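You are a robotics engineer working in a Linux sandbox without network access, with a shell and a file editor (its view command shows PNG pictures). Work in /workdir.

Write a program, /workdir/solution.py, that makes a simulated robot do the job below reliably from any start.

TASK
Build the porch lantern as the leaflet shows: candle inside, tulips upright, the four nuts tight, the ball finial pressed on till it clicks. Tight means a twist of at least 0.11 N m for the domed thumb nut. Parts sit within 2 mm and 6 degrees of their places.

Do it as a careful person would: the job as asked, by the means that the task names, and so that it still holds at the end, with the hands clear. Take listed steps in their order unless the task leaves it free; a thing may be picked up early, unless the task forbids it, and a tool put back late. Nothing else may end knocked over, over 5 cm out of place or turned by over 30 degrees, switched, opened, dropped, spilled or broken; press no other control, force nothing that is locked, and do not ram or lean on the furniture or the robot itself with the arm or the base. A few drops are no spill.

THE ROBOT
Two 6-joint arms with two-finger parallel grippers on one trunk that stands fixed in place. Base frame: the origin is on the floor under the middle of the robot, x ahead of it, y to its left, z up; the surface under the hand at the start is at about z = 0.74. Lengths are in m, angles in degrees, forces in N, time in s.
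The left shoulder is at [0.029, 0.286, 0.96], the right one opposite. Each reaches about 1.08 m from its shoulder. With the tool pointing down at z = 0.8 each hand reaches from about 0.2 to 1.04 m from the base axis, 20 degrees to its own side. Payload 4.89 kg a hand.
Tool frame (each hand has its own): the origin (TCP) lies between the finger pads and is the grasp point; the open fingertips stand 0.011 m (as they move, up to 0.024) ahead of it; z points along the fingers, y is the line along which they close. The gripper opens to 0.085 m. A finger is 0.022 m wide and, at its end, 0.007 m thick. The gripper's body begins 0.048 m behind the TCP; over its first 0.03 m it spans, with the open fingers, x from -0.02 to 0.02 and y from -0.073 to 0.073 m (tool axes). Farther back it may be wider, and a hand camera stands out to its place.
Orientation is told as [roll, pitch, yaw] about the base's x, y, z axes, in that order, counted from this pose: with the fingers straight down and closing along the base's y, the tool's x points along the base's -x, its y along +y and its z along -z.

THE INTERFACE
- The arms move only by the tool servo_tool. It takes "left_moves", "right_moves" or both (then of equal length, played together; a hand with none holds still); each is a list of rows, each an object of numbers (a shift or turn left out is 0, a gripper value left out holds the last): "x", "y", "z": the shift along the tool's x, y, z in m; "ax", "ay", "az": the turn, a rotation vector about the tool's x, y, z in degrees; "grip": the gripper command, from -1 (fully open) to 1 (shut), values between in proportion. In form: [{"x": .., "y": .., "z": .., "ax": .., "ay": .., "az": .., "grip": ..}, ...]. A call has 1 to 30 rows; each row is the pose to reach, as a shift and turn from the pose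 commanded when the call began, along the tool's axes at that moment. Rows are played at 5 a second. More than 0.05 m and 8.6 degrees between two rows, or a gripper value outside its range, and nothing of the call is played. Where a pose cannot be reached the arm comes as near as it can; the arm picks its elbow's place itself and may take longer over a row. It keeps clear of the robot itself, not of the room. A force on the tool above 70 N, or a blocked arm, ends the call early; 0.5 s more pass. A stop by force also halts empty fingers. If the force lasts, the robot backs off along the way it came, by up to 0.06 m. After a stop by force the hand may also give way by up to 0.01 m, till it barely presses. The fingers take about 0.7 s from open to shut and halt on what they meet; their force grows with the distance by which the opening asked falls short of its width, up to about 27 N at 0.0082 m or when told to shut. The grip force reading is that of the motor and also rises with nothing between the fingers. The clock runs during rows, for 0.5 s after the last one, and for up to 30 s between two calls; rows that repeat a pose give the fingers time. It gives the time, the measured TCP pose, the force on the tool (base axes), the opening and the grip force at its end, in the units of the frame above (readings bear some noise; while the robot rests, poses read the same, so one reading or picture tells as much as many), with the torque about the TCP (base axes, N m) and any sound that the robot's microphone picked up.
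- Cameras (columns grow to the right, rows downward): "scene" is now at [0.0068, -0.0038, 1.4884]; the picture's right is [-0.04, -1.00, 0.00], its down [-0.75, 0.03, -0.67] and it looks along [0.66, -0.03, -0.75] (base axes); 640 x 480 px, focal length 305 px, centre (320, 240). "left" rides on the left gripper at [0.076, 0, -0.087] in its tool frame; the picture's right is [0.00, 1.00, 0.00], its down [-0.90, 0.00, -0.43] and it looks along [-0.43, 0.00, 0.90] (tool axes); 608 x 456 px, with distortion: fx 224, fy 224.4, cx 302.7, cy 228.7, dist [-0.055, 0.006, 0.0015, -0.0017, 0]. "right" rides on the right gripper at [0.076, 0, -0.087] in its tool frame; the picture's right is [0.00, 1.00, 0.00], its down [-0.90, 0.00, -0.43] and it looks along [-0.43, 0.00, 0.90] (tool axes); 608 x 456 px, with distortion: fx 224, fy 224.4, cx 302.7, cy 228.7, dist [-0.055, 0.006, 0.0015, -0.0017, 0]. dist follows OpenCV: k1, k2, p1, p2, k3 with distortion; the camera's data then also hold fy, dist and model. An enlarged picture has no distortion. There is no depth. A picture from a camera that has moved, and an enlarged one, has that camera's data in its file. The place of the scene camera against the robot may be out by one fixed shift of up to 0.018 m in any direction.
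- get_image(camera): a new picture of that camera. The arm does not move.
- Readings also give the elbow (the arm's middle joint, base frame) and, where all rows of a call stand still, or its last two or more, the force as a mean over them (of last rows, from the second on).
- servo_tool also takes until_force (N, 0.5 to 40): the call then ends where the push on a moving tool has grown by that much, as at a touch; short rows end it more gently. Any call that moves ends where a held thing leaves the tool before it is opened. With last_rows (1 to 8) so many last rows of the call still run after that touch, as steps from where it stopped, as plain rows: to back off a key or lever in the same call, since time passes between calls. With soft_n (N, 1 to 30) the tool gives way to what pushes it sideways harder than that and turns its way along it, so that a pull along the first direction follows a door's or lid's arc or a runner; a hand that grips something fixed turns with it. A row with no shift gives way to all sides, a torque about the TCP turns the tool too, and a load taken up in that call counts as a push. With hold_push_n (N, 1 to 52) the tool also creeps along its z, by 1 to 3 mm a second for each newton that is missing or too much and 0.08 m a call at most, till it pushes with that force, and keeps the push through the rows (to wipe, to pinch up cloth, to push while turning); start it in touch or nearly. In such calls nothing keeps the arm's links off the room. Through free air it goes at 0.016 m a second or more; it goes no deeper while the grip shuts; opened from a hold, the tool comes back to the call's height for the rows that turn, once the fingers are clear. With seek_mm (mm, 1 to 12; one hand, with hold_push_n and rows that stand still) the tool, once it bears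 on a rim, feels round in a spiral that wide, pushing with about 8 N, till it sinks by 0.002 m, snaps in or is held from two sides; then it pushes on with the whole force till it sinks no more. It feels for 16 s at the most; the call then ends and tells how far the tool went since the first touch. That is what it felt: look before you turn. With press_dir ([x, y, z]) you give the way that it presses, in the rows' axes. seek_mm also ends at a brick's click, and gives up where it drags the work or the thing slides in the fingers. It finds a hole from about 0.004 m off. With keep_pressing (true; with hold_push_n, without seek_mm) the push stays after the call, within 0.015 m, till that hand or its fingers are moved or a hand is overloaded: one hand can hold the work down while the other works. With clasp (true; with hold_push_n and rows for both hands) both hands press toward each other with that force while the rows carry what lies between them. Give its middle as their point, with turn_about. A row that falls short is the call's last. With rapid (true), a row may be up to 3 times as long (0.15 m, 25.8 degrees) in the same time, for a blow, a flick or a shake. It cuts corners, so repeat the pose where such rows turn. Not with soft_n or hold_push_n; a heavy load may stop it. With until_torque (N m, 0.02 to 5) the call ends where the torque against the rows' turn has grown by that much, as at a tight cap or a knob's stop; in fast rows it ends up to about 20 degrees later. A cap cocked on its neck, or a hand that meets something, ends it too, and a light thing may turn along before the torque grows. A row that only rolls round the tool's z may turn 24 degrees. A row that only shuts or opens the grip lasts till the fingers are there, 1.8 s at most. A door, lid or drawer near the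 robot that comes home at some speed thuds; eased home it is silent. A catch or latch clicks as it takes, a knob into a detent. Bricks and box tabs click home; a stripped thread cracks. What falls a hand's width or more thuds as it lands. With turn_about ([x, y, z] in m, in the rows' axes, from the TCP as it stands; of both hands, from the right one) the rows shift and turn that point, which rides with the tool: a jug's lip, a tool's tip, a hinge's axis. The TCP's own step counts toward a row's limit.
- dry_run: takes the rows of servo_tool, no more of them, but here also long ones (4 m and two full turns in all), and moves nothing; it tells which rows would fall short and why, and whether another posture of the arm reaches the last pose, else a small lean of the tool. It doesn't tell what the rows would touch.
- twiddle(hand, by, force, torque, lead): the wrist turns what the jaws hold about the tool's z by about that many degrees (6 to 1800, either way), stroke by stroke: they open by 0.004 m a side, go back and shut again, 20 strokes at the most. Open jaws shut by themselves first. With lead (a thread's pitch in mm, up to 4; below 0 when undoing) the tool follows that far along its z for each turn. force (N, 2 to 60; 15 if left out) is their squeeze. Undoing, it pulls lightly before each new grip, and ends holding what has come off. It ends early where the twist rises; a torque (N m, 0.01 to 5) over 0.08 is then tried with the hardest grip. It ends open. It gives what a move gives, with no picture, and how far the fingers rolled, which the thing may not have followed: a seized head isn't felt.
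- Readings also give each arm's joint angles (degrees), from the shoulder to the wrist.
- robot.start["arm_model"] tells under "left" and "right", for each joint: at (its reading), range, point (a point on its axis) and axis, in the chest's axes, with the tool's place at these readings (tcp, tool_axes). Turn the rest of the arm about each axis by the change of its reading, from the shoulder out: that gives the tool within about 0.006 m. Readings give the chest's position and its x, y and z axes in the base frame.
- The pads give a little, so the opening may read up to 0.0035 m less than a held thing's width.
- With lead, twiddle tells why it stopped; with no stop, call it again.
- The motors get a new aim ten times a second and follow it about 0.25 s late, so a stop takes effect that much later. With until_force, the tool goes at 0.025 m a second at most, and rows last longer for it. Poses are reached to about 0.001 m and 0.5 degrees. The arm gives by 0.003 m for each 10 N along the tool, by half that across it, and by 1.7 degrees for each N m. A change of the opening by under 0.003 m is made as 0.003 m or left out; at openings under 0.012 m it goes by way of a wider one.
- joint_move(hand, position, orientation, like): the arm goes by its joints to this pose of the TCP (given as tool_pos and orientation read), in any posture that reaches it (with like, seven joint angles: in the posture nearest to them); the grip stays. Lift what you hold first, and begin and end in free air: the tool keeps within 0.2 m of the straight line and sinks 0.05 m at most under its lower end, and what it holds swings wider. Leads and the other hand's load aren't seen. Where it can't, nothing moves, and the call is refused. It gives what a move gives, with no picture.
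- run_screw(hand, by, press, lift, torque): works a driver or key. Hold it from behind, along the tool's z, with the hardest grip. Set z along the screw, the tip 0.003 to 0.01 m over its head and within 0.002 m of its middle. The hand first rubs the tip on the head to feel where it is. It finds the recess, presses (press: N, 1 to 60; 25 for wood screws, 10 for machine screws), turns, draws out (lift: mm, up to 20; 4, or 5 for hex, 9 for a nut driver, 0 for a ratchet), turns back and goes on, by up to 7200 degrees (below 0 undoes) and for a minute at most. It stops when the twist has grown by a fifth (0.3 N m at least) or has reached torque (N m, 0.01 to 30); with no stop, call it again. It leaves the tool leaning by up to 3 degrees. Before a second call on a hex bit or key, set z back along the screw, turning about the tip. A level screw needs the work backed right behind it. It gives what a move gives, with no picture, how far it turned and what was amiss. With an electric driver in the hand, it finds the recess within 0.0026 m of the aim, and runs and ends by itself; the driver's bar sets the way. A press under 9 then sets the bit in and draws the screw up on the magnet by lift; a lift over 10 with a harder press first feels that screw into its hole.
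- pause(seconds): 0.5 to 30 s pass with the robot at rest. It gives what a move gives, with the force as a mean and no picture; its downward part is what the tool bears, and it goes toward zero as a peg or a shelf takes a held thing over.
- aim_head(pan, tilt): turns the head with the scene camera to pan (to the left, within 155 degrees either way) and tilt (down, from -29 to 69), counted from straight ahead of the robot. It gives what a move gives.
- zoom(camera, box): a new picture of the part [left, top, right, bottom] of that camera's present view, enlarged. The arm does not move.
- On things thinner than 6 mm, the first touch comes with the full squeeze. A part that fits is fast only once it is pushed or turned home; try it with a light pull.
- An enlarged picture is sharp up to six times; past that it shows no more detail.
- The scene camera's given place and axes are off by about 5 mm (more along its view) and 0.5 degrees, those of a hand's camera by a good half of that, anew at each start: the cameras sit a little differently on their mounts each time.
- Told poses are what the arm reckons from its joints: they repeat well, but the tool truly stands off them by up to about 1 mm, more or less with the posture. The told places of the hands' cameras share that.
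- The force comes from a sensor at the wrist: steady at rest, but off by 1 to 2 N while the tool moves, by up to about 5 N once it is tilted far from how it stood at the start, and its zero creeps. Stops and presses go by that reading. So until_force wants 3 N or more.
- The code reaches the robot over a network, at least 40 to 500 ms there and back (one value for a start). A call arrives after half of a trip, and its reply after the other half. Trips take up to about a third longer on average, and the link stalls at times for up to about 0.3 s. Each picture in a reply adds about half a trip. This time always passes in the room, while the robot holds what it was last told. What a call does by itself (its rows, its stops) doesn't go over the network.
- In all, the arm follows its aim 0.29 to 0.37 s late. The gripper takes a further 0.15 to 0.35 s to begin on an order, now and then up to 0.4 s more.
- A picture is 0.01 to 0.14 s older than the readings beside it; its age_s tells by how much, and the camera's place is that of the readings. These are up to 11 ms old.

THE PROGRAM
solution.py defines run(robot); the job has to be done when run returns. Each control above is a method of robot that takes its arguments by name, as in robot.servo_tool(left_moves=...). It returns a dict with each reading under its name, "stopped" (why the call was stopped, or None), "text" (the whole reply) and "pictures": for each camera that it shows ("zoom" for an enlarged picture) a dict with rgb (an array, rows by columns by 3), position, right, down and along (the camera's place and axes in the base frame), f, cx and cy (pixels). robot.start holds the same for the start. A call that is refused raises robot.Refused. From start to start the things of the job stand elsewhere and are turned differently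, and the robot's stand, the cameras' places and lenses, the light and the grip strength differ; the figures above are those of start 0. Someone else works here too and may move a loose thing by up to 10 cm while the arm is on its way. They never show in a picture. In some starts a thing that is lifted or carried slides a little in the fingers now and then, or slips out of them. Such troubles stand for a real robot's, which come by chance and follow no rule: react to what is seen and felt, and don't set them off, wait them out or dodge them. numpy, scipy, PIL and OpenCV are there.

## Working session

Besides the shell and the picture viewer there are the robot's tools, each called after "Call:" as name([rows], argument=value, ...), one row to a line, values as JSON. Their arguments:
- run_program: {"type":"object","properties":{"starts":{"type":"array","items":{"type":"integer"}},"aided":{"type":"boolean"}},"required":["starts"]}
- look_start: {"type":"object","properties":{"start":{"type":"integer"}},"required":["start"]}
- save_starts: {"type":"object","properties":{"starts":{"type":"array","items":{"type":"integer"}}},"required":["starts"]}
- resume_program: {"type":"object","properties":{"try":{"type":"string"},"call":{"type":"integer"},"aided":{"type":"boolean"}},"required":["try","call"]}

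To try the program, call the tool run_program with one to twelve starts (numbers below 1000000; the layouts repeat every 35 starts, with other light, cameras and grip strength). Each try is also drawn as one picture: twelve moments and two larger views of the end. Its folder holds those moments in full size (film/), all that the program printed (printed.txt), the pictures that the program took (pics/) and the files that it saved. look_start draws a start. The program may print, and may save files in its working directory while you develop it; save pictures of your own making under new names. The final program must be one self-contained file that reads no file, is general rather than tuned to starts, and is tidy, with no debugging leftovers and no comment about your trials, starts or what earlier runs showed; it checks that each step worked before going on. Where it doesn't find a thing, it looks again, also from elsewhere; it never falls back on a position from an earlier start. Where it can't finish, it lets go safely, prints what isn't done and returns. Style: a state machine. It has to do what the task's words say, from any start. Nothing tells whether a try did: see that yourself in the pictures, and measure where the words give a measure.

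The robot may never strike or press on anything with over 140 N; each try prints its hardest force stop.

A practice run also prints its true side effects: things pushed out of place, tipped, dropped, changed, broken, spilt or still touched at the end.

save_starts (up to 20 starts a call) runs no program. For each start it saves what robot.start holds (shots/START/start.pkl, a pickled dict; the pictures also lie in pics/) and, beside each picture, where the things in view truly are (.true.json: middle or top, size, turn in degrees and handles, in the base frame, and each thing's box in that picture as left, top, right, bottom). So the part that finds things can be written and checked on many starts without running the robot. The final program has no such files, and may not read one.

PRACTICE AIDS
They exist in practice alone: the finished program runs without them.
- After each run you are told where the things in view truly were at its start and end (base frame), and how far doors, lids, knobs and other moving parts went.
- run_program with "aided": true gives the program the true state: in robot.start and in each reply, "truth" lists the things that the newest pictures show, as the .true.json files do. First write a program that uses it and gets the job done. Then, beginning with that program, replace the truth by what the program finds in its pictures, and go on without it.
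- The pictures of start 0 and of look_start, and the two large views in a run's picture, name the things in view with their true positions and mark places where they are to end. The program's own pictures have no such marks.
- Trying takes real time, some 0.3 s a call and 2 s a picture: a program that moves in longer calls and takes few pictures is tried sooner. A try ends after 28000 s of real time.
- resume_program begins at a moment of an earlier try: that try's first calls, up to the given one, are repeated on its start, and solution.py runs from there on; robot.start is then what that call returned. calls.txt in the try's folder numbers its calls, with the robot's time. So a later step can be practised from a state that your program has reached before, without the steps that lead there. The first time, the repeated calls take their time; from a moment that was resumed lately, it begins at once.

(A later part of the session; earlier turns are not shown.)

```bash
cd /workdir; cat src/e_bench.py
```

```text
# ---------------------------------------------------------------- what stands where

TABLE_GUESS = 741.0
KIT = {FRAME: 1, PANEL: 4, POST: 4, ROOF: 1, CANDLE: 1, HOLDER: 1, FINIAL: 1, NUT: 4}
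SMALL = (NUT, FINIAL)
STANDS = {POST: POST_PEG, PANEL: PANEL_RACK, FRAME: FRAME_RESTS}
SURE, PLAUSIBLE = 0.6, 0.42     # merits of a fit

# Seen from the mat: the table, the walls on the left and behind, and the cabinet on the left wall.
TABLE_FRONT = -200.0
ROOM = [box((TABLE_FRONT - 30, 600), (-900, 720), (-60, -MAT_THICKNESS)), box((-1200, 600), (715, 900), (-60, 1200)),
        box((570, 700), (-1200, 900), (-60, 1200)), box((-860, -435), (562, 720), (240, 560))]
UNSEEN = box((-220, 220), (-450, 450), (0, ROD_TOP + 10))


@dataclass(eq=False)
class Thing:
    shape: Shape
    T: np.ndarray

    @property
    def middle(self):
        return apply(self.T, self.shape.middle)

    @property
    def tilt(self):
        return angle_between(self.T[:3, 2], Z)

    @property
    def heading(self):
        """Which way it is tilted."""
        return math.degrees(math.atan2(self.T[1, 2], self.T[0, 2]))

    @property
    def bottom(self):
        return float(apply(self.T, self.shape.corners)[:, 2].min())

    @property
    def top(self):
        return float(apply(self.T, self.shape.corners)[:, 2].max())


def resting(shape, tilt, heading, spin=0.0, lift=0.0):
    """The part tipped by `tilt` toward `heading`, with its middle over the origin and its bottom at `lift`."""
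    axes = turn(Z, heading) @ turn(Y, tilt) @ turn(Z, spin)
    T = pose(-axes @ shape.middle, axes)
    return shifted(T, (lift - Thing(shape, T).bottom) * Z)


LYING = {FINIAL: 83.5, ROOF: 131.0}


def stances(shape, fallen):
    """The ways in which a part may rest: as laid out or, after a fall, also lying or leaning on something."""
    lying = LYING.get(shape, 90.0)
    if shape in SMALL:
        return [resting(shape, lying, h) for h in range(0, 360, 20)] + [resting(shape, 0, 0)]
    period, step = min(shape.spin, 180 if shape is PANEL else 90), 15 if shape is POST else 5
    lifts = (0, 12) if shape is FRAME else (0,)
    out = [resting(shape, 0, h, lift=lift) for h in range(0, max(period, 1), step) for lift in lifts]
    if fallen and shape in (POST, PANEL):
        out += [resting(shape, tilt, h, 90 * (shape is PANEL)) for tilt in (90, 80, 70, 58, 45, 30, 15)
                for h in range(0, 180 if tilt == 90 else 360, 6)]
    elif fallen and shape is FRAME:
        out += [resting(shape, tilt, h, spin) for tilt in (9, 20) for h in range(0, 360, 45) for spin in range(0, 90, 6)]
    elif fallen:
        out += [resting(shape, lying, h) for h in range(0, 360, 15)]
        out += [resting(shape, 22, h, spin) for h in range(0, 360, 45) for spin in range(0, max(shape.spin, 1), 15)]
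    return out


def grid(xs, ys, step):
    return np.mgrid[xs[0]:xs[1] + 1:step, ys[0]:ys[1] + 1:step, 0:1].reshape(3, -1).T.astype(float)


def end_over_end(shape, T):
    """The pose turned upside down about the part's middle; a post looks the same after it."""
    R = turn(unit(X + Y), 180)
    return T @ pose(shape.middle - R @ shape.middle, R)


def look_alikes(shape, T):
    """Other poses that a rough search can't tell from this one."""
    if shape is POST:
        return [T @ level(0, 0, 0, a) for a in (90, 180, 270)]
    return [end_over_end(shape, T)] if shape in (NUT, HOLDER) and Thing(shape, T).tilt > 40 else []


def best_of(fits):
    return max(fits, key=lambda f: f.merit, default=Fit(None))


def step_for(shape):
    """How finely a search has to comb the bench for a part."""
    return 3 if shape in SMALL or shape in (POST, PANEL) else 5


def unspun(shape, T):
    """A round part's pose with its y axis level."""
    if shape.spin or abs(T[2, 2]) > 0.9999:
        return T
    across = unit(np.cross(Z, T[:3, 2]))
    return pose(T[:3, 3], np.column_stack([np.cross(across, T[:3, 2]), across, T[:3, 2]]))


class Bench:
    def __init__(self):
        self.mat = None
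        self.leaflet = None
        self.fixtures = []
        self.base = None
        self.fitted = []        # Things with their poses in the base's frame
        self.loose = []
        self.lost = []          # Things that are no longer where they were last seen
        self.surveyed = False

    def on_mat(self, points, margin=0.0):
        return (np.abs(apply(inverse(self.mat), points)[..., :2]) < np.array(MAT_HALF) - margin).all(axis=-1)

    def floor(self, points, margin=0.0):
        return self.mat[2, 3] - MAT_THICKNESS * ~self.on_mat(points, margin)

    def on_floor(self, points):
        return np.c_[points[:, :2], self.floor(points)]

    def everywhere(self, step, beyond=80):
        x, y = np.array(MAT_HALF) + beyond
        return self.on_floor(apply(self.mat, grid((-x, x), (-y, y), step)))

    def around(self, point, radius, step):
        return self.on_floor(point + grid((-radius, radius), (-radius, radius), step))

    def on_table(self, points):
        return apply(inverse(self.mat), points)[..., 0] > TABLE_FRONT

    def on_ledges(self, places):
        """Those of the places that lie under the base's plate or the loose frame, raised to their tops."""
        ledges = [(self.base, PLATE)] + [(t.T, FRAME_THICKNESS) for t in self.loose if t.shape is FRAME]
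        under = lambda T: np.abs(apply(inverse(T), places)[:, :2]).max(axis=1) < 67
        return np.concatenate([places[under(T)] * (1, 1, 0) + (T[2, 3] + height) * Z for T, height in ledges])

    def lantern(self):
        """The base with all that is on it, as one shape."""
        shape = Shape("base", "wood", 90)
        shape.add(BASE, np.eye(4))
        shape.filling = BASE.filling
        for thing in self.fitted:
            shape.add(thing.shape, thing.T)
        return shape

    def lantern_parts(self):
        if self.base is None:
            return []
        return [(BASE.solids, self.base)] + [(t.shape.solids, self.base @ t.T) for t in self.fitted]

    def surroundings(self, without=None):
        """Everything off the lantern, but for the bench's top."""
        leaflet = [] if self.leaflet is None else [(LEAFLET.solids, self.leaflet)]
        return self.fixtures + leaflet + [(t.shape.solids, t.T) for t in self.loose if t is not without]

    def things(self, without=None):
        return self.surroundings(without) + self.lantern_parts()

    def room(self):
        """The mat, the table, the walls and the robot's plinth; before the survey also all the space that the kit may take."""
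        return [(MAT.solids + ROOM + ([] if self.surveyed else [UNSEEN]), self.mat), (PLINTH, np.eye(4))]

    def screens(self, without=None):
        return [(solids, T, 0.5) for solids, T in self.things(without)]

    def skyline(self):
        """The height that nothing of the kit reaches over."""
        return max([self.base[2, 3] + ROD_TOP] + [Thing(t.shape, self.base @ t.T).top for t in self.fitted])

    def crowded(self):
        """The small parts that lie close to the lantern."""
        return [thing for thing in self.loose if thing.shape in SMALL
                and BASE.solids[0].distance(apply(inverse(self.base), thing.middle[None]))[0] < 55]

    def room_at(self, spots, thing, edges=True):
        """How far spots are from all other things and, if asked, from the mat's and the table's edges."""
        spots, room = self.on_floor(spots), np.full(len(spots), 200.0)
        for solids, T in self.things(thing):
            for solid, height in itertools.product(solids, (5, 40)):
                room = np.minimum(room, solid.distance(apply(inverse(T), spots + height * Z)))
        local = apply(inverse(self.mat), spots)[:, :2]
        brink = np.minimum(np.abs((np.abs(local) - MAT_HALF).max(axis=1)), local[:, 0] - TABLE_FRONT)
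        return np.minimum(room, brink) if edges else room

    def free_spots(self, thing, tilt):
        """Spots on the mat with room round them for a part with the given tilt, the handiest first."""
        radius = np.linalg.norm(apply(resting(thing.shape, tilt, 0), thing.shape.corners)[:, :2], axis=1).max()
        spots = self.everywhere(15, -30 - radius / 2)
        room = self.room_at(spots, thing, False) - radius
        worth = np.where(room > 4, np.minimum(room, 55) - 0.03 * np.linalg.norm(spots - thing.middle, axis=1), -np.inf)
        out = []
        while len(out) < 8 and worth.max() > -np.inf:
            out.append(spots[np.argmax(worth)])
            worth[np.linalg.norm(spots - out[-1], axis=1) < 50] = -np.inf
        return out

    def missing(self, shape):
        return KIT[shape] - sum(t.shape is shape for t in self.loose + self.fitted)

    def is_free(self, shape, T, without=None):
        middle = apply(T, shape.middle)
        if any(t.shape is shape and t is not without and norm(t.middle - middle) < shape.radius / 3 for t in self.loose):
            return False
        others = [(solids, P) for solids, P in self.things(without) if solids not in STANDS.values()]
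        return Bodies([(shape.solids, T)]).clearance(Bodies(others), 0, -3.5) > -3.5

    def is_resting(self, shape, T, fallen):
        thing = Thing(shape, T)
        if shape in SMALL and not (thing.tilt < 12 or abs(thing.tilt - 90) < 30):
            return False
        height, most = thing.bottom - self.floor(thing.middle), 16 if shape is FRAME else 11
        if fallen and Bodies([(shape.solids, T)]).clearance(Bodies(self.things()), 4) < 4:
            most = 28
        return self.on_table(thing.middle) and -4 - MAT_THICKNESS * (thing.tilt > 5) < height < most

    def rests(self, shape, T):
        """The poses near T in which a part rests squarely or leans off the mat's edge, each with its slack in tilt."""
        thing = Thing(shape, T)
        tilt = min((0.0, LYING.get(shape, 90.0), 180.0), key=lambda t: abs(t - thing.tilt))
        axes = swing(T[:3, 2], turn(Z, thing.heading) @ turn(Y, tilt) @ Z) @ T[:3, :3]
        if shape.spin and 0 < tilt < 180:
            axes = axes @ turn(Z, wrap(signed_angle(axes[:, 1], np.cross(Z, axes[:, 2]), axes[:, 2]), 90))

        def landed(axes, floor):
            P = pose(thing.middle - axes @ shape.middle, axes)
            return shifted(P, (floor - Thing(shape, P).bottom) * Z)

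        top, corners = self.mat[2, 3], apply(landed(axes, 0), shape.corners)
        feet, out = corners[corners[:, 2] < 1.5], []
        if self.on_mat(thing.middle, -4):
            out.append((landed(axes, top + 12 * (shape is FRAME and thing.bottom > top + 6)), 0.1))
        if not self.on_mat(feet, 3).any():
            out.append((landed(axes, top - MAT_THICKNESS), 0.1))
        local = apply(inverse(self.mat), thing.middle)
        side = int(np.argmax(np.abs(local[:2]) - MAT_HALF))
        outward = np.sign(local[side]) * self.mat[:3, side]
        beyond = (feet - self.mat[:3, 3]) @ outward - MAT_HALF[side]
        if beyond.min() < 10 and beyond.max() > max(MAT_THICKNESS, -0.4 * beyond.min()):
            lean = min(math.degrees(math.asin(MAT_THICKNESS / beyond.max())), 30.0)
            P = landed(turn(cross(Z, outward), lean) @ axes, top - MAT_THICKNESS)
            crown = (T - P)[:3, 2] * shape.middle[2] * (1, 1, 0)
            out += [(shifted(P, side * crown), 4.0) for side in ((0, 1, -1) if norm(crown) > 2 else (0,))]
        return out

    def refine(self, views, shape, T, known=None):
        """The best fit near a rough pose; resting on the bench is likelier than leaning on something else."""
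        others = self.screens(known)

        def rested(P, slack, reach):
            foot = shape.corners[np.argmin(apply(P, shape.corners)[:, 2])] if slack > 1 else None
            return fit(views, shape, P, (6, 6, 0.15, slack, slack, 10), reach, others, foot)

        def attempt(guess, reach):
            free = fit(views, shape, guess, (6, 6, 4, 3, 3, 6) if shape.radius > 55 else (6, 6, 5, 9, 9, 12), reach, others)
            corners = apply(free.T, shape.corners)
            free.score -= 0.1 if np.min(corners[:, 2] - self.floor(corners, 3)) > -2.5 else 0.3
            fits = [rested(*rest, reach) for P in (guess, free.T) for rest in self.rests(shape, P)]
            return best_of([free] + [f for f in fits if self.is_free(shape, f.T, known) or not self.is_free(shape, free.T, known)])

        best = attempt(T, 3.0)
        if best.merit > 0.25:
            rival = best_of(attempt(P, 1.0 if shape is POST else 3.0) for P in look_alikes(shape, best.T))
            best = rival if rival.merit > best.merit + (0.08 if known and shape is not POST else 0) else best
        best.T = unspun(shape, best.T)
        return best

    def sightings(self, views, shape, places, step, wanted, fallen):
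        """Fits of a shape that could be real parts and aren't known yet, the best first."""
        screens, places = self.screens(), places[self.on_table(places)]
        if fallen:
            places = np.concatenate([places, self.on_ledges(places)])
        for solids, T in self.things():
            for solid in solids if solids not in STANDS.values() else ():
                places = places[solid.distance(apply(inverse(T), places + (24 if fallen else 8) * Z)) > -1]
        rough = scan(views, shape, stances(shape, fallen), places, step, 3 * wanted + 4 + 5 * fallen, screens)
        fits = [fit(views, shape, T, (6, 6, 3, 1, 1, 8), step + 1.0, screens) for T in rough]
        fits = [f for f in sorted(fits, key=lambda f: -f.merit) if f.merit > 0.2 and self.is_free(shape, f.T)]
        good = []
        for first in fits:
            near = [f for f in good if norm(apply(f.T, shape.middle) - apply(first.T, shape.middle)) < 9]
            if len(good) < 2 * wanted + 2 and len(near) < 2 and all(gap(f.T, first.T)[1] > 20 for f in near):
                good.append(self.refine(views, shape, first.T))
        good = [f for f in good if f.merit > PLAUSIBLE and (f.count > 50 or shape in SMALL) and self.is_resting(shape, f.T, fallen)]
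        return sorted(good, key=lambda f: -f.merit)

    def search(self, views, shape, places, fallen=False, least=PLAUSIBLE):
        """Adds the missing parts of a shape that the views show with at least some merit."""
        wanted = self.missing(shape)
        for best in self.sightings(views, shape, places, step_for(shape), wanted, fallen) if wanted and views else ():
            if self.missing(shape) and best.merit > least and self.is_free(shape, best.T) \
                    and not self.is_other_kind(views, shape, best):
                thing = self.add(shape, best.T)
                note("found a", shape.name, thing.middle.round(1), "tilt", thing.tilt, "merit", best.merit)
                keep(views if fallen else [], [(shape, best.T)], self.screens(thing))

    def add(self, shape, T):
        thing = Thing(shape, T)
        self.loose.append(thing)
        if not self.surveyed and shape in STANDS:
            self.fixtures.append((STANDS[shape], T))
        return thing

    def lose(self, thing):
        if thing in self.loose:
            self.loose.remove(thing)
        self.lost.append(thing)

    def verify(self, views):
        """Finds the lantern anew, and gives up the places of loose parts that the views don't bear out."""
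        for thing in list(self.loose):
            best = fit(views, thing.shape, thing.T, (3, 3, 0.5, 1, 1, 5), 4.0, self.screens(thing))
            note("verify", thing.shape.name, thing.middle, best.score, best.colour, best.count)
            if best.count >= 25 and best.merit < PLAUSIBLE:
                log(f"the {thing.shape.name} is gone from {thing.middle.round()}")
                self.lose(thing)
            elif best.count >= 25 and gap(best.T, thing.T)[0] > 2:
                thing.T = best.T
        if any(view.inside(view.project(apply(self.base, (0, 0, PLATE)))[0], 60) for view in views):
            best = self.fit_lantern(views, 6.0)
            found = best.T if best.score > 0.5 else self.search_base(views, self.around(self.base[:3, 3], 130, 6), 6)
            if found is not None:
                self.place_base(found)

    def fit_lantern(self, views, reach, cover=()):
        screens = [(solids, T, 0.5) for solids, T in self.surroundings()] + list(cover)
        lantern = self.lantern()
        best = fit(views, lantern, self.base, (reach, reach, 0.1, 0.02, 0.02, reach), reach, screens)
        note("lantern", desc(inverse(self.base) @ best.T), best.score, best.colour, best.count)
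        keep(views, [(lantern, best.T)], screens)
        return best

    def place_base(self, T, point=np.zeros(3)):
        """Takes over a fit of the lantern, made level without shifting the given point of it sideways."""
        base = level(0, 0, self.mat[2, 3], yaw_of(self.base) + wrap(yaw_of(T) - yaw_of(self.base), 90))
        point = apply(base, point)
        self.base = shifted(base, (T[:3, 3] + swing(Z, T[:3, 2]) @ (point - base[:3, 3]) - point) * (1, 1, 0))

    def is_other_kind(self, views, shape, best):
        """Nuts and the finial are alike from afar."""
        other = {NUT: FINIAL, FINIAL: NUT}.get(shape)
        if other is None or not self.missing(other):
            return False
        rivals = self.sightings(views, other, self.around(apply(best.T, shape.middle), 10, 2), 2, 1, False)
        return best_of(rivals).merit > best.merit + 0.03

    def search_base(self, views, places, step):
        shape = self.lantern()
        rough = scan(views, shape, stances(shape, False), places, step, 6)
        best = best_of(fit(views, shape, T, (8, 8, 6, 0.1, 0.1, 5), step + 2.0) for T in rough)
        return best.T if best.merit > PLAUSIBLE else None

    def find_leaflet(self, views):
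        turned = [level(70, 0, 0, yaw_of(self.mat) + yaw) for yaw in range(-24, 25, 4)]
        places = apply(self.mat, grid((80, 320), (-250, 250), 12) - MAT_THICKNESS * Z)
        best = best_of(fit(views, LEAFLET, T, (30, 30, 8, 0.5, 0.5, 8), 20)
                       for T in scan(views, LEAFLET, turned, places, 12, 8))
        note("leaflet", desc(inverse(self.mat) @ best.T) if best.score else None, best.score, best.colour)
        keep(views, [(LEAFLET, best.T)])
        self.leaflet = best.T if best.score > 0.25 else self.leaflet

    def refine_mat(self, views):
        """Corrects the head camera's rough idea of the mat, and of the leaflet with it."""
        turned = [level(0, 0, 0, yaw_of(self.mat) + yaw) for yaw in range(-4, 5, 2)]
        rough = scan(views, MAT, turned, self.mat[:3, 3] + grid((-70, 70), (-70, 70), 7), 7, 3)
        best = best_of(fit(views, MAT, T, (20, 20, 0.1, 0.01, 0.01, 3), 10) for T in rough + [self.mat])
        if best.merit < 0.25:
            raise Trouble("the mat's edges are not in sight")
        if self.leaflet is not None:
            self.leaflet = best.T @ inverse(self.mat) @ self.leaflet
        self.mat = best.T
```

```bash
cd /workdir; cat src/f_station.py src/g_plan.py
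```

```text
# ---------------------------------------------------------------- looking round

def around(thing, margin):
    """Points that frame a part with a margin."""
    corners = apply(thing.T, thing.shape.corners)
    return corners + margin * unit(corners - thing.middle)


class Station:
    """Both arms at the bench: they keep out of each other's way and keep track of what is there."""

    def __init__(self, robot):
        self.readings = dict(robot.start)
        self.arms = [Arm(robot, self.readings, side) for side in ("left", "right")]
        self.bench = Bench()
        self.first_picture = robot.start["pictures"]["scene"]

    def other(self, arm):
        return self.arms[1 - self.arms.index(arm)]

    def obstacles(self, arm, without=None):
        return Bodies(self.bench.things(without) + self.bench.room() + self.other(arm).parts(self.other(arm).T))

    def travel(self, arm, goal):
        if not arm.travel(goal, self.obstacles(arm)):
            raise Trouble(f"no clear way for the {arm.side} arm")

    def try_travel(self, arm, goal):
        """Goes to a pose if there is room at it and a clear way to it."""
        obstacles = self.obstacles(arm)
        return not arm.shuns(goal) and arm.fits([goal], obstacles, 14.0) and arm.travel(goal, obstacles)

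    def unbar(self):
        for arm in self.arms:
            arm.barred.clear()

    def park(self, arm):
        """Puts a hand high at its own end of the mat."""
        if arm.home is None:
            room, (_, middle, top) = Bodies(self.bench.room()), self.bench.mat[:3, 3]
            places = itertools.product((450, 400, 350, 300), (480, 560, 640), (330, 380))
            poses = (pose((x, middle + arm.sign * aside, top + height), upright(0)) for aside, x, height in places)
            arm.home = next((T for T in poses if arm.fits([T], room, 40.0)), arm.T)
        if gap(arm.T, arm.home)[0] > 10:
            self.travel(arm, arm.home)

    def employ(self, arm):
        self.park(self.other(arm))
        return arm

    def nearer_first(self, point):
        return sorted(self.arms, key=lambda arm: -arm.sign * point[1])

    def find_mat(self):
        """Roughly finds the mat with the head's camera, and then the leaflet."""
        picture, bench, head = self.first_picture, self.bench, self.arms[0]
        for pan, tilt in ((0, 50), (-15, 45), (15, 45), (0, 35), (0, 62), (0, 48)):
            view = View(picture)
            rough = scan([view], MAT, [level(0, 0, 0, yaw) for yaw in range(-15, 16, 3)],
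                         grid((250, 900), (-300, 300), 12) + (TABLE_GUESS + MAT_THICKNESS) * Z, 12, 3)
            best = best_of(fit([view], MAT, T, (30, 30, 0.1, 0.01, 0.01, 5), 20) for T in rough)
            if best.merit > 0.25:
                bench.mat = best.T
                return self.find_leaflet(view, lens_of(picture))
            head.call("aim_head", pan=pan, tilt=tilt)
            picture = head.call("get_image", camera="scene")["pictures"]["scene"]
        raise Trouble("the mat is not in sight")

    def find_leaflet(self, view, lens):
        """Looks for it behind the mat: in the head's view, and again more closely with the arms out of the way."""
        bench, cast = self.bench, view.balance(self.bench.everywhere(10, -30))
        bench.find_leaflet([view])
        for arm in self.arms:
            self.park(arm)
        area = apply(bench.mat, [(x, y, z) for x, z in ((140, 0), (400, 290)) for y in (-380, 380)])
        bench.find_leaflet([View(zoom_on(self.arms[0], "scene", lens, view.T, area), cast=cast)])

    def overhead(self, arm, spot, half=(205, 150), height=290.0, yaws=(0, 40, -40, 90, -90)):
        """A picture of a patch of the bench from above; None if the hand can't get there."""
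        for lean, yaw in itertools.product((0, 15, 30, -20), yaws):
            axes = arm.leaning(spot, upright(yaw_of(self.bench.mat) + yaw), lean)
            if self.try_travel(arm, pose(spot - axes @ (0.15 * height, 0, height), axes)):
                return arm.look(spot + rectangle(*half, 0) @ self.bench.mat[:3, :3].T)
        return None

    def find_base(self, arm):
        bench = self.bench
        for offset in ((0, 0), (-40, 90), (-40, -90), (-40, 220), (-40, -220)):
            view = self.overhead(arm, apply(bench.mat, (*offset, 0)), (230, 200), 330.0)
            if view:
                arm.cast = view.balance(bench.everywhere(10, -30))
                note("cast", arm.side, 100 * arm.cast)
                places = bench.around(apply(bench.mat, (*offset, 0)), 200, 6)
                found = bench.search_base([view], places, 6)
                if found is not None:
                    bench.base = found
                    return view
        raise Trouble("the base is not in sight")

    def calibrate_camera(self, arm):
        """Measures how the camera sits on the hand, by looking at the base from all round."""
        bench = self.bench
        views = [self.find_base(self.employ(arm))]
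        plate = apply(bench.base, (0, 0, 50))
        for yaw, tilt in ((0, 0), (-70, 25), (-140, 0), (-70, -20), (0, 25), (70, -20), (140, 0), (70, 25)):
            for share, lean, distance in itertools.product((1, 0), (0, 15, 30), (205, 250)):
                axes = arm.leaning(plate, upright(arm.sign * yaw) @ turn(Y, tilt * share), lean)
                if self.try_travel(arm, pose(plate - distance * axes[:, 2], axes)):
                    views.append(arm.look(apply(bench.base, BASE.corners * (1.25, 1.25, 1.05))))
                    break
        correction, base = calibrate(views, BASE, bench.base, arm.correction)
        if correction is None:
            raise Trouble(f"the {arm.side} camera could not be calibrated")
        arm.correction, arm.calibrated = correction, True
        note("calibrated", arm.side, desc(correction), desc(base))
        bench.base = level(*base[:3, 3], yaw_of(base))
        bench.mat[2, 3] = bench.base[2, 3]

    def survey(self):
        """Finds the whole kit."""
        bench, views = self.bench, []
        for arm in self.arms:
            if not arm.calibrated:
                self.calibrate_camera(arm)
            for x, y in ((35, 95), (-25, 280)):
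                views.append(self.overhead(self.employ(arm), apply(bench.mat, (x, arm.sign * y, 0)), (235, 150)))
        views = [view for view in views if view]
        bench.refine_mat(views)
        for shape in KIT:
            places = bench.everywhere(step_for(shape), -15 if shape in (FRAME, PANEL, POST) else 80)
            bench.search(views, shape, places)
        bench.surveyed = True

    def peer(self, arm, thing, unlike):
        """A close picture of a part, as free of cover as can be and from another side than the yaw `unlike`; or none."""
        points, screens, options = apply(thing.T, thing.shape.filling), self.bench.screens(thing), []
        for yaw, lean in itertools.product(range(-150, 151, 30), (0, 20, -20)):
            axes = arm.leaning(thing.middle, upright(yaw_of(self.bench.mat) + yaw), lean)
            distance = (self.bench.skyline() + 45 - thing.middle[2]) / -axes[2, 2]
            goal = pose(thing.middle - axes @ (-5, 0, distance), axes)
            eye = apply(goal @ arm.mount, np.zeros(3))
            worth = -6 * hidden_from(eye, points, screens).mean() + min(abs(wrap(yaw - unlike)), 80) / 80
            options.append((worth - abs(lean) / 30 - abs(wrap(yaw - unlike)) / 400 - abs(yaw) / 400, goal))
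        for _, goal in sorted(options, key=lambda option: -option[0]):
            if self.try_travel(arm, goal):
                return [arm.look(around(thing, 25))]
        return []

    def overviews(self, spot, half, yaws):
        """Pictures of a patch of the bench with the hand turned different ways, by whichever arm gets there."""
        for arm in self.nearer_first(spot):
            spread = [np.array(self.bench.mat[:3, :3] @ turn(Z, yaw) @ X) * 40 for yaw in yaws]
            views = [self.overhead(self.employ(arm), spot + aside, (half, half), yaws=(yaw, yaw + 40, yaw - 40))
                     for yaw, aside in zip(yaws, spread)]
            if any(views):
                return [view for view in views if view]
        return []

    def measure(self, views, thing):
        """Finds a loose part's exact pose; the last view counts most, as the part may have moved since the others."""
        best = self.bench.refine(views[-1:], thing.shape, thing.T, thing)
        if len(views) > 1 and best.merit > PLAUSIBLE:
            both = self.bench.refine(views, thing.shape, thing.T, thing)
            best = both if both.merit > best.merit - 0.15 else best
        note("measure", thing.shape.name, desc(best.T), best.score, best.colour, best.count)
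        keep(views[-1:], [(thing.shape, best.T)], self.bench.screens(thing))
        if best.merit < PLAUSIBLE:
            self.bench.lose(thing)
            raise Trouble(f"the {thing.shape.name} is not where it was")
        thing.T = best.T

    def measure_held(self, arm, view=None):
        """Finds how the part sits between the fingers: about as it was taken, unless it has slid down in them."""
        shape, screens = arm.held.shape, self.bench.screens()
        view = view or arm.look(around(Thing(shape, arm.T @ arm.held.T), 14))
        expected, pivot, axes = view.tool @ arm.taken, inverse(arm.taken)[:3, 3], view.tool[:3, :3]
        firm = fit([view], shape, expected, (0.5, 0.6, 0.4, 0.4, min(0.8, 35 / shape.radius), 0.6), 2.0, screens, pivot, axes)
        slid = best_of(fit([view], shape, shifted(expected, -drop * Z), (1.2, 0.6, 3, 0.6, 4, 0.6), 3.0, screens, pivot, axes)
                       for drop in range(-2, min(36, round(2 * shape.radius)), 4))
        best = slid if slid.merit > firm.merit + (0.06 if slid.T[2, 3] < firm.T[2, 3] else 0.2) else firm
        note("held", "SLID" if best is slid else "", desc(inverse(view.tool) @ best.T @ inverse(arm.taken)), best.score, best.colour, best.count, firm.merit, slid.merit)
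        keep([view], [(shape, best.T)], screens)
        if best.merit < 0.3:
            raise Trouble(f"the {shape.name} is not in the hand as it was")
        arm.held.T = inverse(view.tool) @ best.T
        if best is slid and gap(best.T, expected)[0] > 2.5:
            arm.taken = arm.held.T

    def measure_both(self, arm, mouth):
        """Finds the held part and the lantern from the same standpoint; `mouth` is where they are to meet."""
        bench, held = self.bench, Thing(arm.held.shape, arm.T @ arm.held.T)
        views = [arm.look(np.r_[around(held, 12), apply(bench.base, mouth) + circle(20, 0)]),
                 arm.look(around(Thing(bench.lantern(), bench.base), 10))]
        self.measure_held(arm, views[0])
        best = bench.fit_lantern(views, 4.0, [(held.shape.solids, arm.T @ arm.held.T, 1.0)])
        if best.score < 0.45:
            raise Trouble("the lantern is not where it was")
        bench.place_base(best.T, mouth)

    def find_lantern(self, arm, slot):
        """Brings the lantern's place up to date, after a part was put in a slot."""
        bench = self.bench
        view = arm.look(around(Thing(bench.lantern(), bench.base), 25))
        best = bench.fit_lantern([view], 5.0, [(slot.shape.solids, bench.base @ slot.T, 2.0)])
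        if best.score < 0.45:
            best = Fit(bench.search_base([view], bench.around(bench.base[:3, 3], 60, 4), 4))
        if best.T is None:
            raise Trouble("the lantern is not where it was")
        bench.place_base(best.T, slot.T[:3, 3])
        return view

    def measure_fitted(self, arm, slot):
        """Fits a part that was let go at its place."""
        bench, shape, view = self.bench, slot.shape, self.find_lantern(arm, slot)
        others, seat = [(solids, T, 0.0) for solids, T in bench.lantern_parts()], bench.base @ slot.T
        seated = fit([view], shape, seat, (1, 1, 1, 1, 1, 2), 3.0, others)
        raised = best_of(fit([view], shape, shifted(seat, lift * Z), (2, 2, 3, 3, 3, 3), 3.0, others) for lift in (4, 8, 12, 16))
        best = raised if raised.merit > seated.merit + 0.1 else seated
        note("fitted", shape.name, desc(inverse(seat) @ best.T), best.score, best.colour, best.count, seated.merit, raised.merit)
        keep([view], [(shape, best.T)], others)
        return best
# ---------------------------------------------------------------- grips and places

SEAT = PLATE - RECESS
POST_TOP = SEAT + POST_LENGTH
DECK = POST_TOP + FRAME_THICKNESS
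BACK = 50.0         # the last, straight stretch of the way to a part


@dataclass(eq=False)
class Slot:
    shape: Shape
    T: np.ndarray       # the part's seat in the base's frame
    entry: float        # how far over its seat the part first meets the lantern
    sunk: float = 2.5   # a part that gets down to this height has found its place


def leaflet_order():
    """The steps of the leaflet; each is a list of places that may be filled in any order."""
    all_round = lambda shape, T, *depths: [Slot(shape, level(0, 0, 0, 90 * k) @ T, *depths) for k in range(4)]
    return [[Slot(HOLDER, level(0, 0, SEAT), RECESS, 1.6)],
            [Slot(CANDLE, level(0, 0, SEAT + 2.8), 15)],
            all_round(POST, level(50, 50, SEAT), ROD_TOP - SEAT, 1.6),
            all_round(PANEL, level(0, 50, PLATE), POST_TOP - PLATE, 7.0),
            [Slot(FRAME, level(0, 0, POST_TOP), ROD_TOP - POST_TOP)],
            all_round(NUT, level(50, 50, DECK), ROD_TOP - DECK, 7.5),
            [Slot(ROOF, level(0, 0, DECK - 8), 8, 3.5)],
            [Slot(FINIAL, level(0, 0, DECK - 8 + 53.2), 9.0, 7.0)]]


@dataclass
class Hold:
    """Where the fingers take a kind of part."""
    width: float
    gape: float         # the opening on the way in and out
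    height: float       # where the fingers' middle line crosses the part's axis
    depth: float        # how far the fingertips reach past that point
    least_depth: float
    leans: tuple = (0, 15, 30)      # of the fingers to the part's axis, for fitting it; above 0 the camera is low
    aside: tuple = (0,)


HOLDS = {HOLDER: Hold(43.8, 60, 14, 8, 2), CANDLE: Hold(38, 54, 36, 14, 3, (0, 15)),
         POST: Hold(22.2, 36, 104, 20, 1.5, (0, 15, 30, -15, -30)),
         PANEL: Hold(5.2, 20, 100, 20, 8, (0, 15, 30, 45, -15, -30)),
         FRAME: Hold(35, 50, 10, 16, 5, (0,), (49.5, -49.5)), NUT: Hold(16.2, 27, 10, 7, 0.5, (0,)),
         ROOF: Hold(17.9, 32, 50, 9, 4), FINIAL: Hold(21, 32, 18.5, 9, 3.5)}


@dataclass
class Grip:
    T: np.ndarray       # the tool's pose in the part's frame
    width: float
    gape: float


def grips(thing, floor, *leans):
    """Ways to take a part as it rests, with the fingertips just off the floor."""
    hold, round_grip = HOLDS[thing.shape], thing.shape.spin == 0 or thing.shape is ROOF
    spins = range(0, 360, 15 if round_grip and thing.tilt < 45 else 180 if thing.shape is PANEL else 90)
    out = []
    for lean, spin, aside in itertools.product(leans, spins, hold.aside):
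        axes = upright(spin) @ turn(Y, -lean)
        across, closing, along = (thing.T[:3, :3] @ axes)[2]
        if along > -0.35 or abs(closing) > 0.45:
            continue
        height, cosine, sine = hold.height, np.cos(np.radians(lean)), abs(np.sin(np.radians(lean)))
        for _ in range(2):
            centre = turn(Z, spin) @ (0, aside, height)
            room = apply(thing.T, centre)[2] - floor - 1.0 - 11 * abs(across) - (hold.width / 2 + 7) * abs(closing)
            depth = min(hold.depth - (11 * sine if thing.shape is ROOF else 0), room / -along)
            if abs(lean) < 75 and thing.shape is not FRAME:
                height = max(hold.height, 1.0 + depth * cosine + 11 * sine)
        if depth >= hold.least_depth:
            out.append(Grip(pose(centre + (depth - fingertip(hold.width)) * axes[:, 2], axes), hold.width, hold.gape))
    return out


def end_grips(thing, floor):
    """Ways to take a small lying part by its two ends."""
    out, length = [], 2 * thing.shape.middle[2]
    for (lean, aside), side in itertools.product(((0, 0), (20, 0), (-20, 0), (38, 0), (-38, 0), (0, 6), (0, -6)), (-90, 90)):
        axes = upright(thing.heading + side) @ turn(Y, -lean)
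        depth = (thing.middle[2] - floor - 1.0 - 11 * abs(axes[2, 0])) / -axes[2, 2]
        T = pose(thing.middle + axes @ (aside, 0, depth - fingertip(length)), axes)
        if depth >= 2.0:
            out.append(Grip(inverse(thing.T) @ T, length, length + 13))
    return out


def nips(thing, floor):
    """Ways to catch a small lying part with the very ends of the fingers: too weak to carry it, enough to draw it along."""
    out, hold = [], HOLDS[thing.shape]
    for side, lean in itertools.product((0, 90, 180, 270), (0, 18, -18, 33, -33)):
        point, width = (thing.middle, 2 * thing.shape.middle[2]) if side % 180 else (apply(thing.T, hold.height * Z), hold.width)
        axes = upright(thing.heading + side) @ turn(Y, lean)
        corner = axes @ (-9.5 * np.sign(round(axes[2, 0], 3)), 0, fingertip(width))
        T = pose((*point[:2], floor + 1.0 + 1.5 * abs(axes[2, 0])) - corner, axes)
        out.append(Grip(inverse(thing.T) @ T, width, width + 11))
    return out


def spun(shape, T, step=15):
    """All the poses that put a part in the same place."""
    return [T @ level(0, 0, 0, spin) for spin in range(0, 360, shape.spin or step)]


@dataclass
class Plan:
    arm: Arm
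    thing: Thing
    grip: Grip
    goal: np.ndarray        # the part's pose when it is let go
    slot: Slot = None       # None if the part is only moved, to be taken anew
    worth: float = 0.0
    drawn: bool = False     # whether it stays on the bench all the way


class Planner:
    """Chooses the arm, the grip and the way to put a part, so that nothing is touched."""

    def __init__(self, station, thing):
        self.station, self.bench, self.thing, self.hold = station, station.bench, thing, HOLDS[thing.shape]
        things, room = self.bench.things(thing), self.bench.room()
        self.things, self.room = Bodies(things), Bodies(room)
        self.all = {arm: Bodies(things + room + station.other(arm).parts(station.other(arm).home)) for arm in station.arms}

    def ease(self, arm, grip, part, back=0.0):
        """How well a hand keeps clear at the part, on its way there and while it lifts the part; None if it doesn't."""
        T, bottom = part @ grip.T, Thing(self.thing.shape, part).bottom
        hand = lambda P, sweep=None: Bodies(arm.hand(P, grip.gape), sweep)
        if hand(T).clearance(self.room, 0.3, 0.3) < 0.3 or hand(T).clearance(self.things, 1.0, 1.0) < 1.0:
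            return None
        rise, raised = max(self.bench.skyline() + 16 - bottom, 30) * Z, shifted(T, 6 * Z)
        space = hand(raised, rise).clearance(self.things, 10.0, 2.0)
        if back and T[2, 2] > -0.999:
            space = hand(raised, -back * T[:3, 2]).clearance(self.things, space, 2.0)
            space = hand(moved(T, z=-back), rise).clearance(self.things, space, 2.0)
        if space < 2.0:
            return None
        for P in [T, shifted(T, rise), shifted(T, 0.35 * rise)] + [moved(T, z=-back)] * bool(back):
            links = arm.links(P)
            if links is None or arm.shuns(P) or Bodies(links + [(WRIST, P)]).clearance(self.all[arm], 16.0, 16.0) < 16.0:
                return None
        across = max(0.0, arm.sign * (self.bench.mat[1, 3] - T[1, 3]))
        return space - abs(arm.chain.solve(T)[0][5]) / 120 - norm((T[:3, 3] - arm.chain.points[0])[:2]) / 200 - across / 50

    def takes(self, arms, ways, *leans, at=None):
        """Those of the ways to grip the part that are clear, with their worth, the best first."""
        thing, out, top = self.thing if at is None else Thing(self.thing.shape, at), [], self.bench.mat[2, 3]
        for floor in sorted(set(self.bench.floor(thing.middle + circle(25, 0, count=8)))) + [top + PLATE + 1]:
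            if floor <= top or (not out and (thing.bottom > top + 14 or 10 < thing.tilt < 87)):
                for arm, grip in itertools.product(arms, ways(thing, floor, *leans)):
                    ease = self.ease(arm, grip, thing.T, BACK)
                    if ease is not None:
                        out.append((ease + (top - floor) / 8, arm, grip))
        return sorted(out, key=lambda take: -take[0])

    def puts(self, arm, grip, goals):
        """The part's goal poses that are clear for a grip, with their worth, the best first."""
        eases = [(self.ease(arm, grip, goal), goal) for goal in goals]
        return sorted((put for put in eases if put[0] is not None), key=lambda put: -put[0])

    def fitting(self, arms, slot, ways=grips):
        """A plan that takes the part straight to its slot."""
        if self.thing.tilt > 40:
            return None
        best = None
        for lean in self.hold.leans:
            plans = []
            for ease, arm, grip in self.takes(arms, ways, lean):
                if len(plans) < 8 and (slot.shape.spin or all(plan.arm is not arm for plan in plans)):
                    for more, goal in self.puts(arm, grip, spun(slot.shape, self.bench.base @ slot.T))[:1]:
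                        plans.append(Plan(arm, self.thing, grip, goal, slot, ease + more - abs(lean) / 3))
            best = max(filter(None, plans + [best]), key=lambda plan: plan.worth, default=None)
            if best and best.worth > 5:
                break
        return best

    def raising_leans(self):
        """The leans with which a lying part can be stood up, the best first."""
        return (-65, -72) if self.thing.shape is ROOF else (-55, -62, 40, -48, -68, 33)

    def setting_down(self, arm, grip, tilt):
        """A pose on a free spot of the mat in which a held part can be left, and taken again for its next move."""
        shape, arms = self.thing.shape, self.station.arms
        for spot in self.bench.free_spots(self.thing, tilt):
            rests = [shifted(resting(shape, tilt, heading), spot) for heading in range(0, 360, 30)]
            for ease, goal in self.puts(arm, grip, rests):
                again = self.takes(arms, grips, self.raising_leans()[0] if tilt else 0, at=goal)
                if again and again[0][0] > 0:
                    return ease, goal
        return None

    def staging(self, arms):
        """A plan that stands the part up on a free spot or, where it is too cramped for that, moves it there."""
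        lying = LYING.get(self.thing.shape, 90.0)
        if self.thing.tilt < 40:
            rounds = [((0, 15, -15, 30, -30), 0.0)]
        else:
            rounds = [((lean,), 0.0) for lean in self.raising_leans()]
            rounds += [((lean, -lean), lying) for lean in (90, 75, 105, 120)]
            rounds += [((), lying)] * (self.thing.shape in SMALL)
        for rank, (leans, tilt) in enumerate(rounds):
            for ease, arm, grip in self.takes(arms, grips if leans else end_grips, *leans)[:4]:
                put = self.setting_down(arm, grip, tilt)
                if put:
                    return Plan(arm, self.thing, grip, put[1], None, ease + put[0] - 100 - 3 * rank)
        return None

    def drawing(self, arms):
        """A plan that draws a small lying part away from whatever keeps the fingers from getting round it."""
        thing, bench = self.thing, self.bench
        if thing.shape not in SMALL:
            return None
        shifts = np.concatenate([circle(distance, 0) for distance in (20, 35)])
        shifts = shifts[np.argsort(-bench.room_at(thing.middle + shifts, thing))][:10]
        body = lambda sweep: Bodies([(thing.shape.solids, thing.T)], sweep).clearance(self.things, 1.0)
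        for shift, (ease, arm, grip) in itertools.product(shifts, self.takes(arms, nips)):
            goal, hand = shifted(thing.T, shift), Bodies(arm.hand(thing.T @ grip.T, grip.width), shift)
            level_way = np.ptp(bench.floor(thing.middle + np.outer(np.linspace(0, 1, 8), shift))) == 0
            if level_way and body(shift) > body(None) - 1 and hand.clearance(self.things, 0.5) >= 0.5 \
                    and hand.clearance(self.room, 0.2) >= 0.2 and self.puts(arm, grip, [goal]):
                return Plan(arm, thing, grip, goal, None, ease - 200, True)
        return None

    def plan(self, arms, slot=None):
        plan = (slot and self.fitting(arms, slot)) or self.staging(arms) or self.drawing(arms)
        if plan is None and self.thing.shape is POST and self.thing.tilt > 60:
            self.thing.T = end_over_end(POST, self.thing.T)
            plan = self.staging(arms)
        return plan
```

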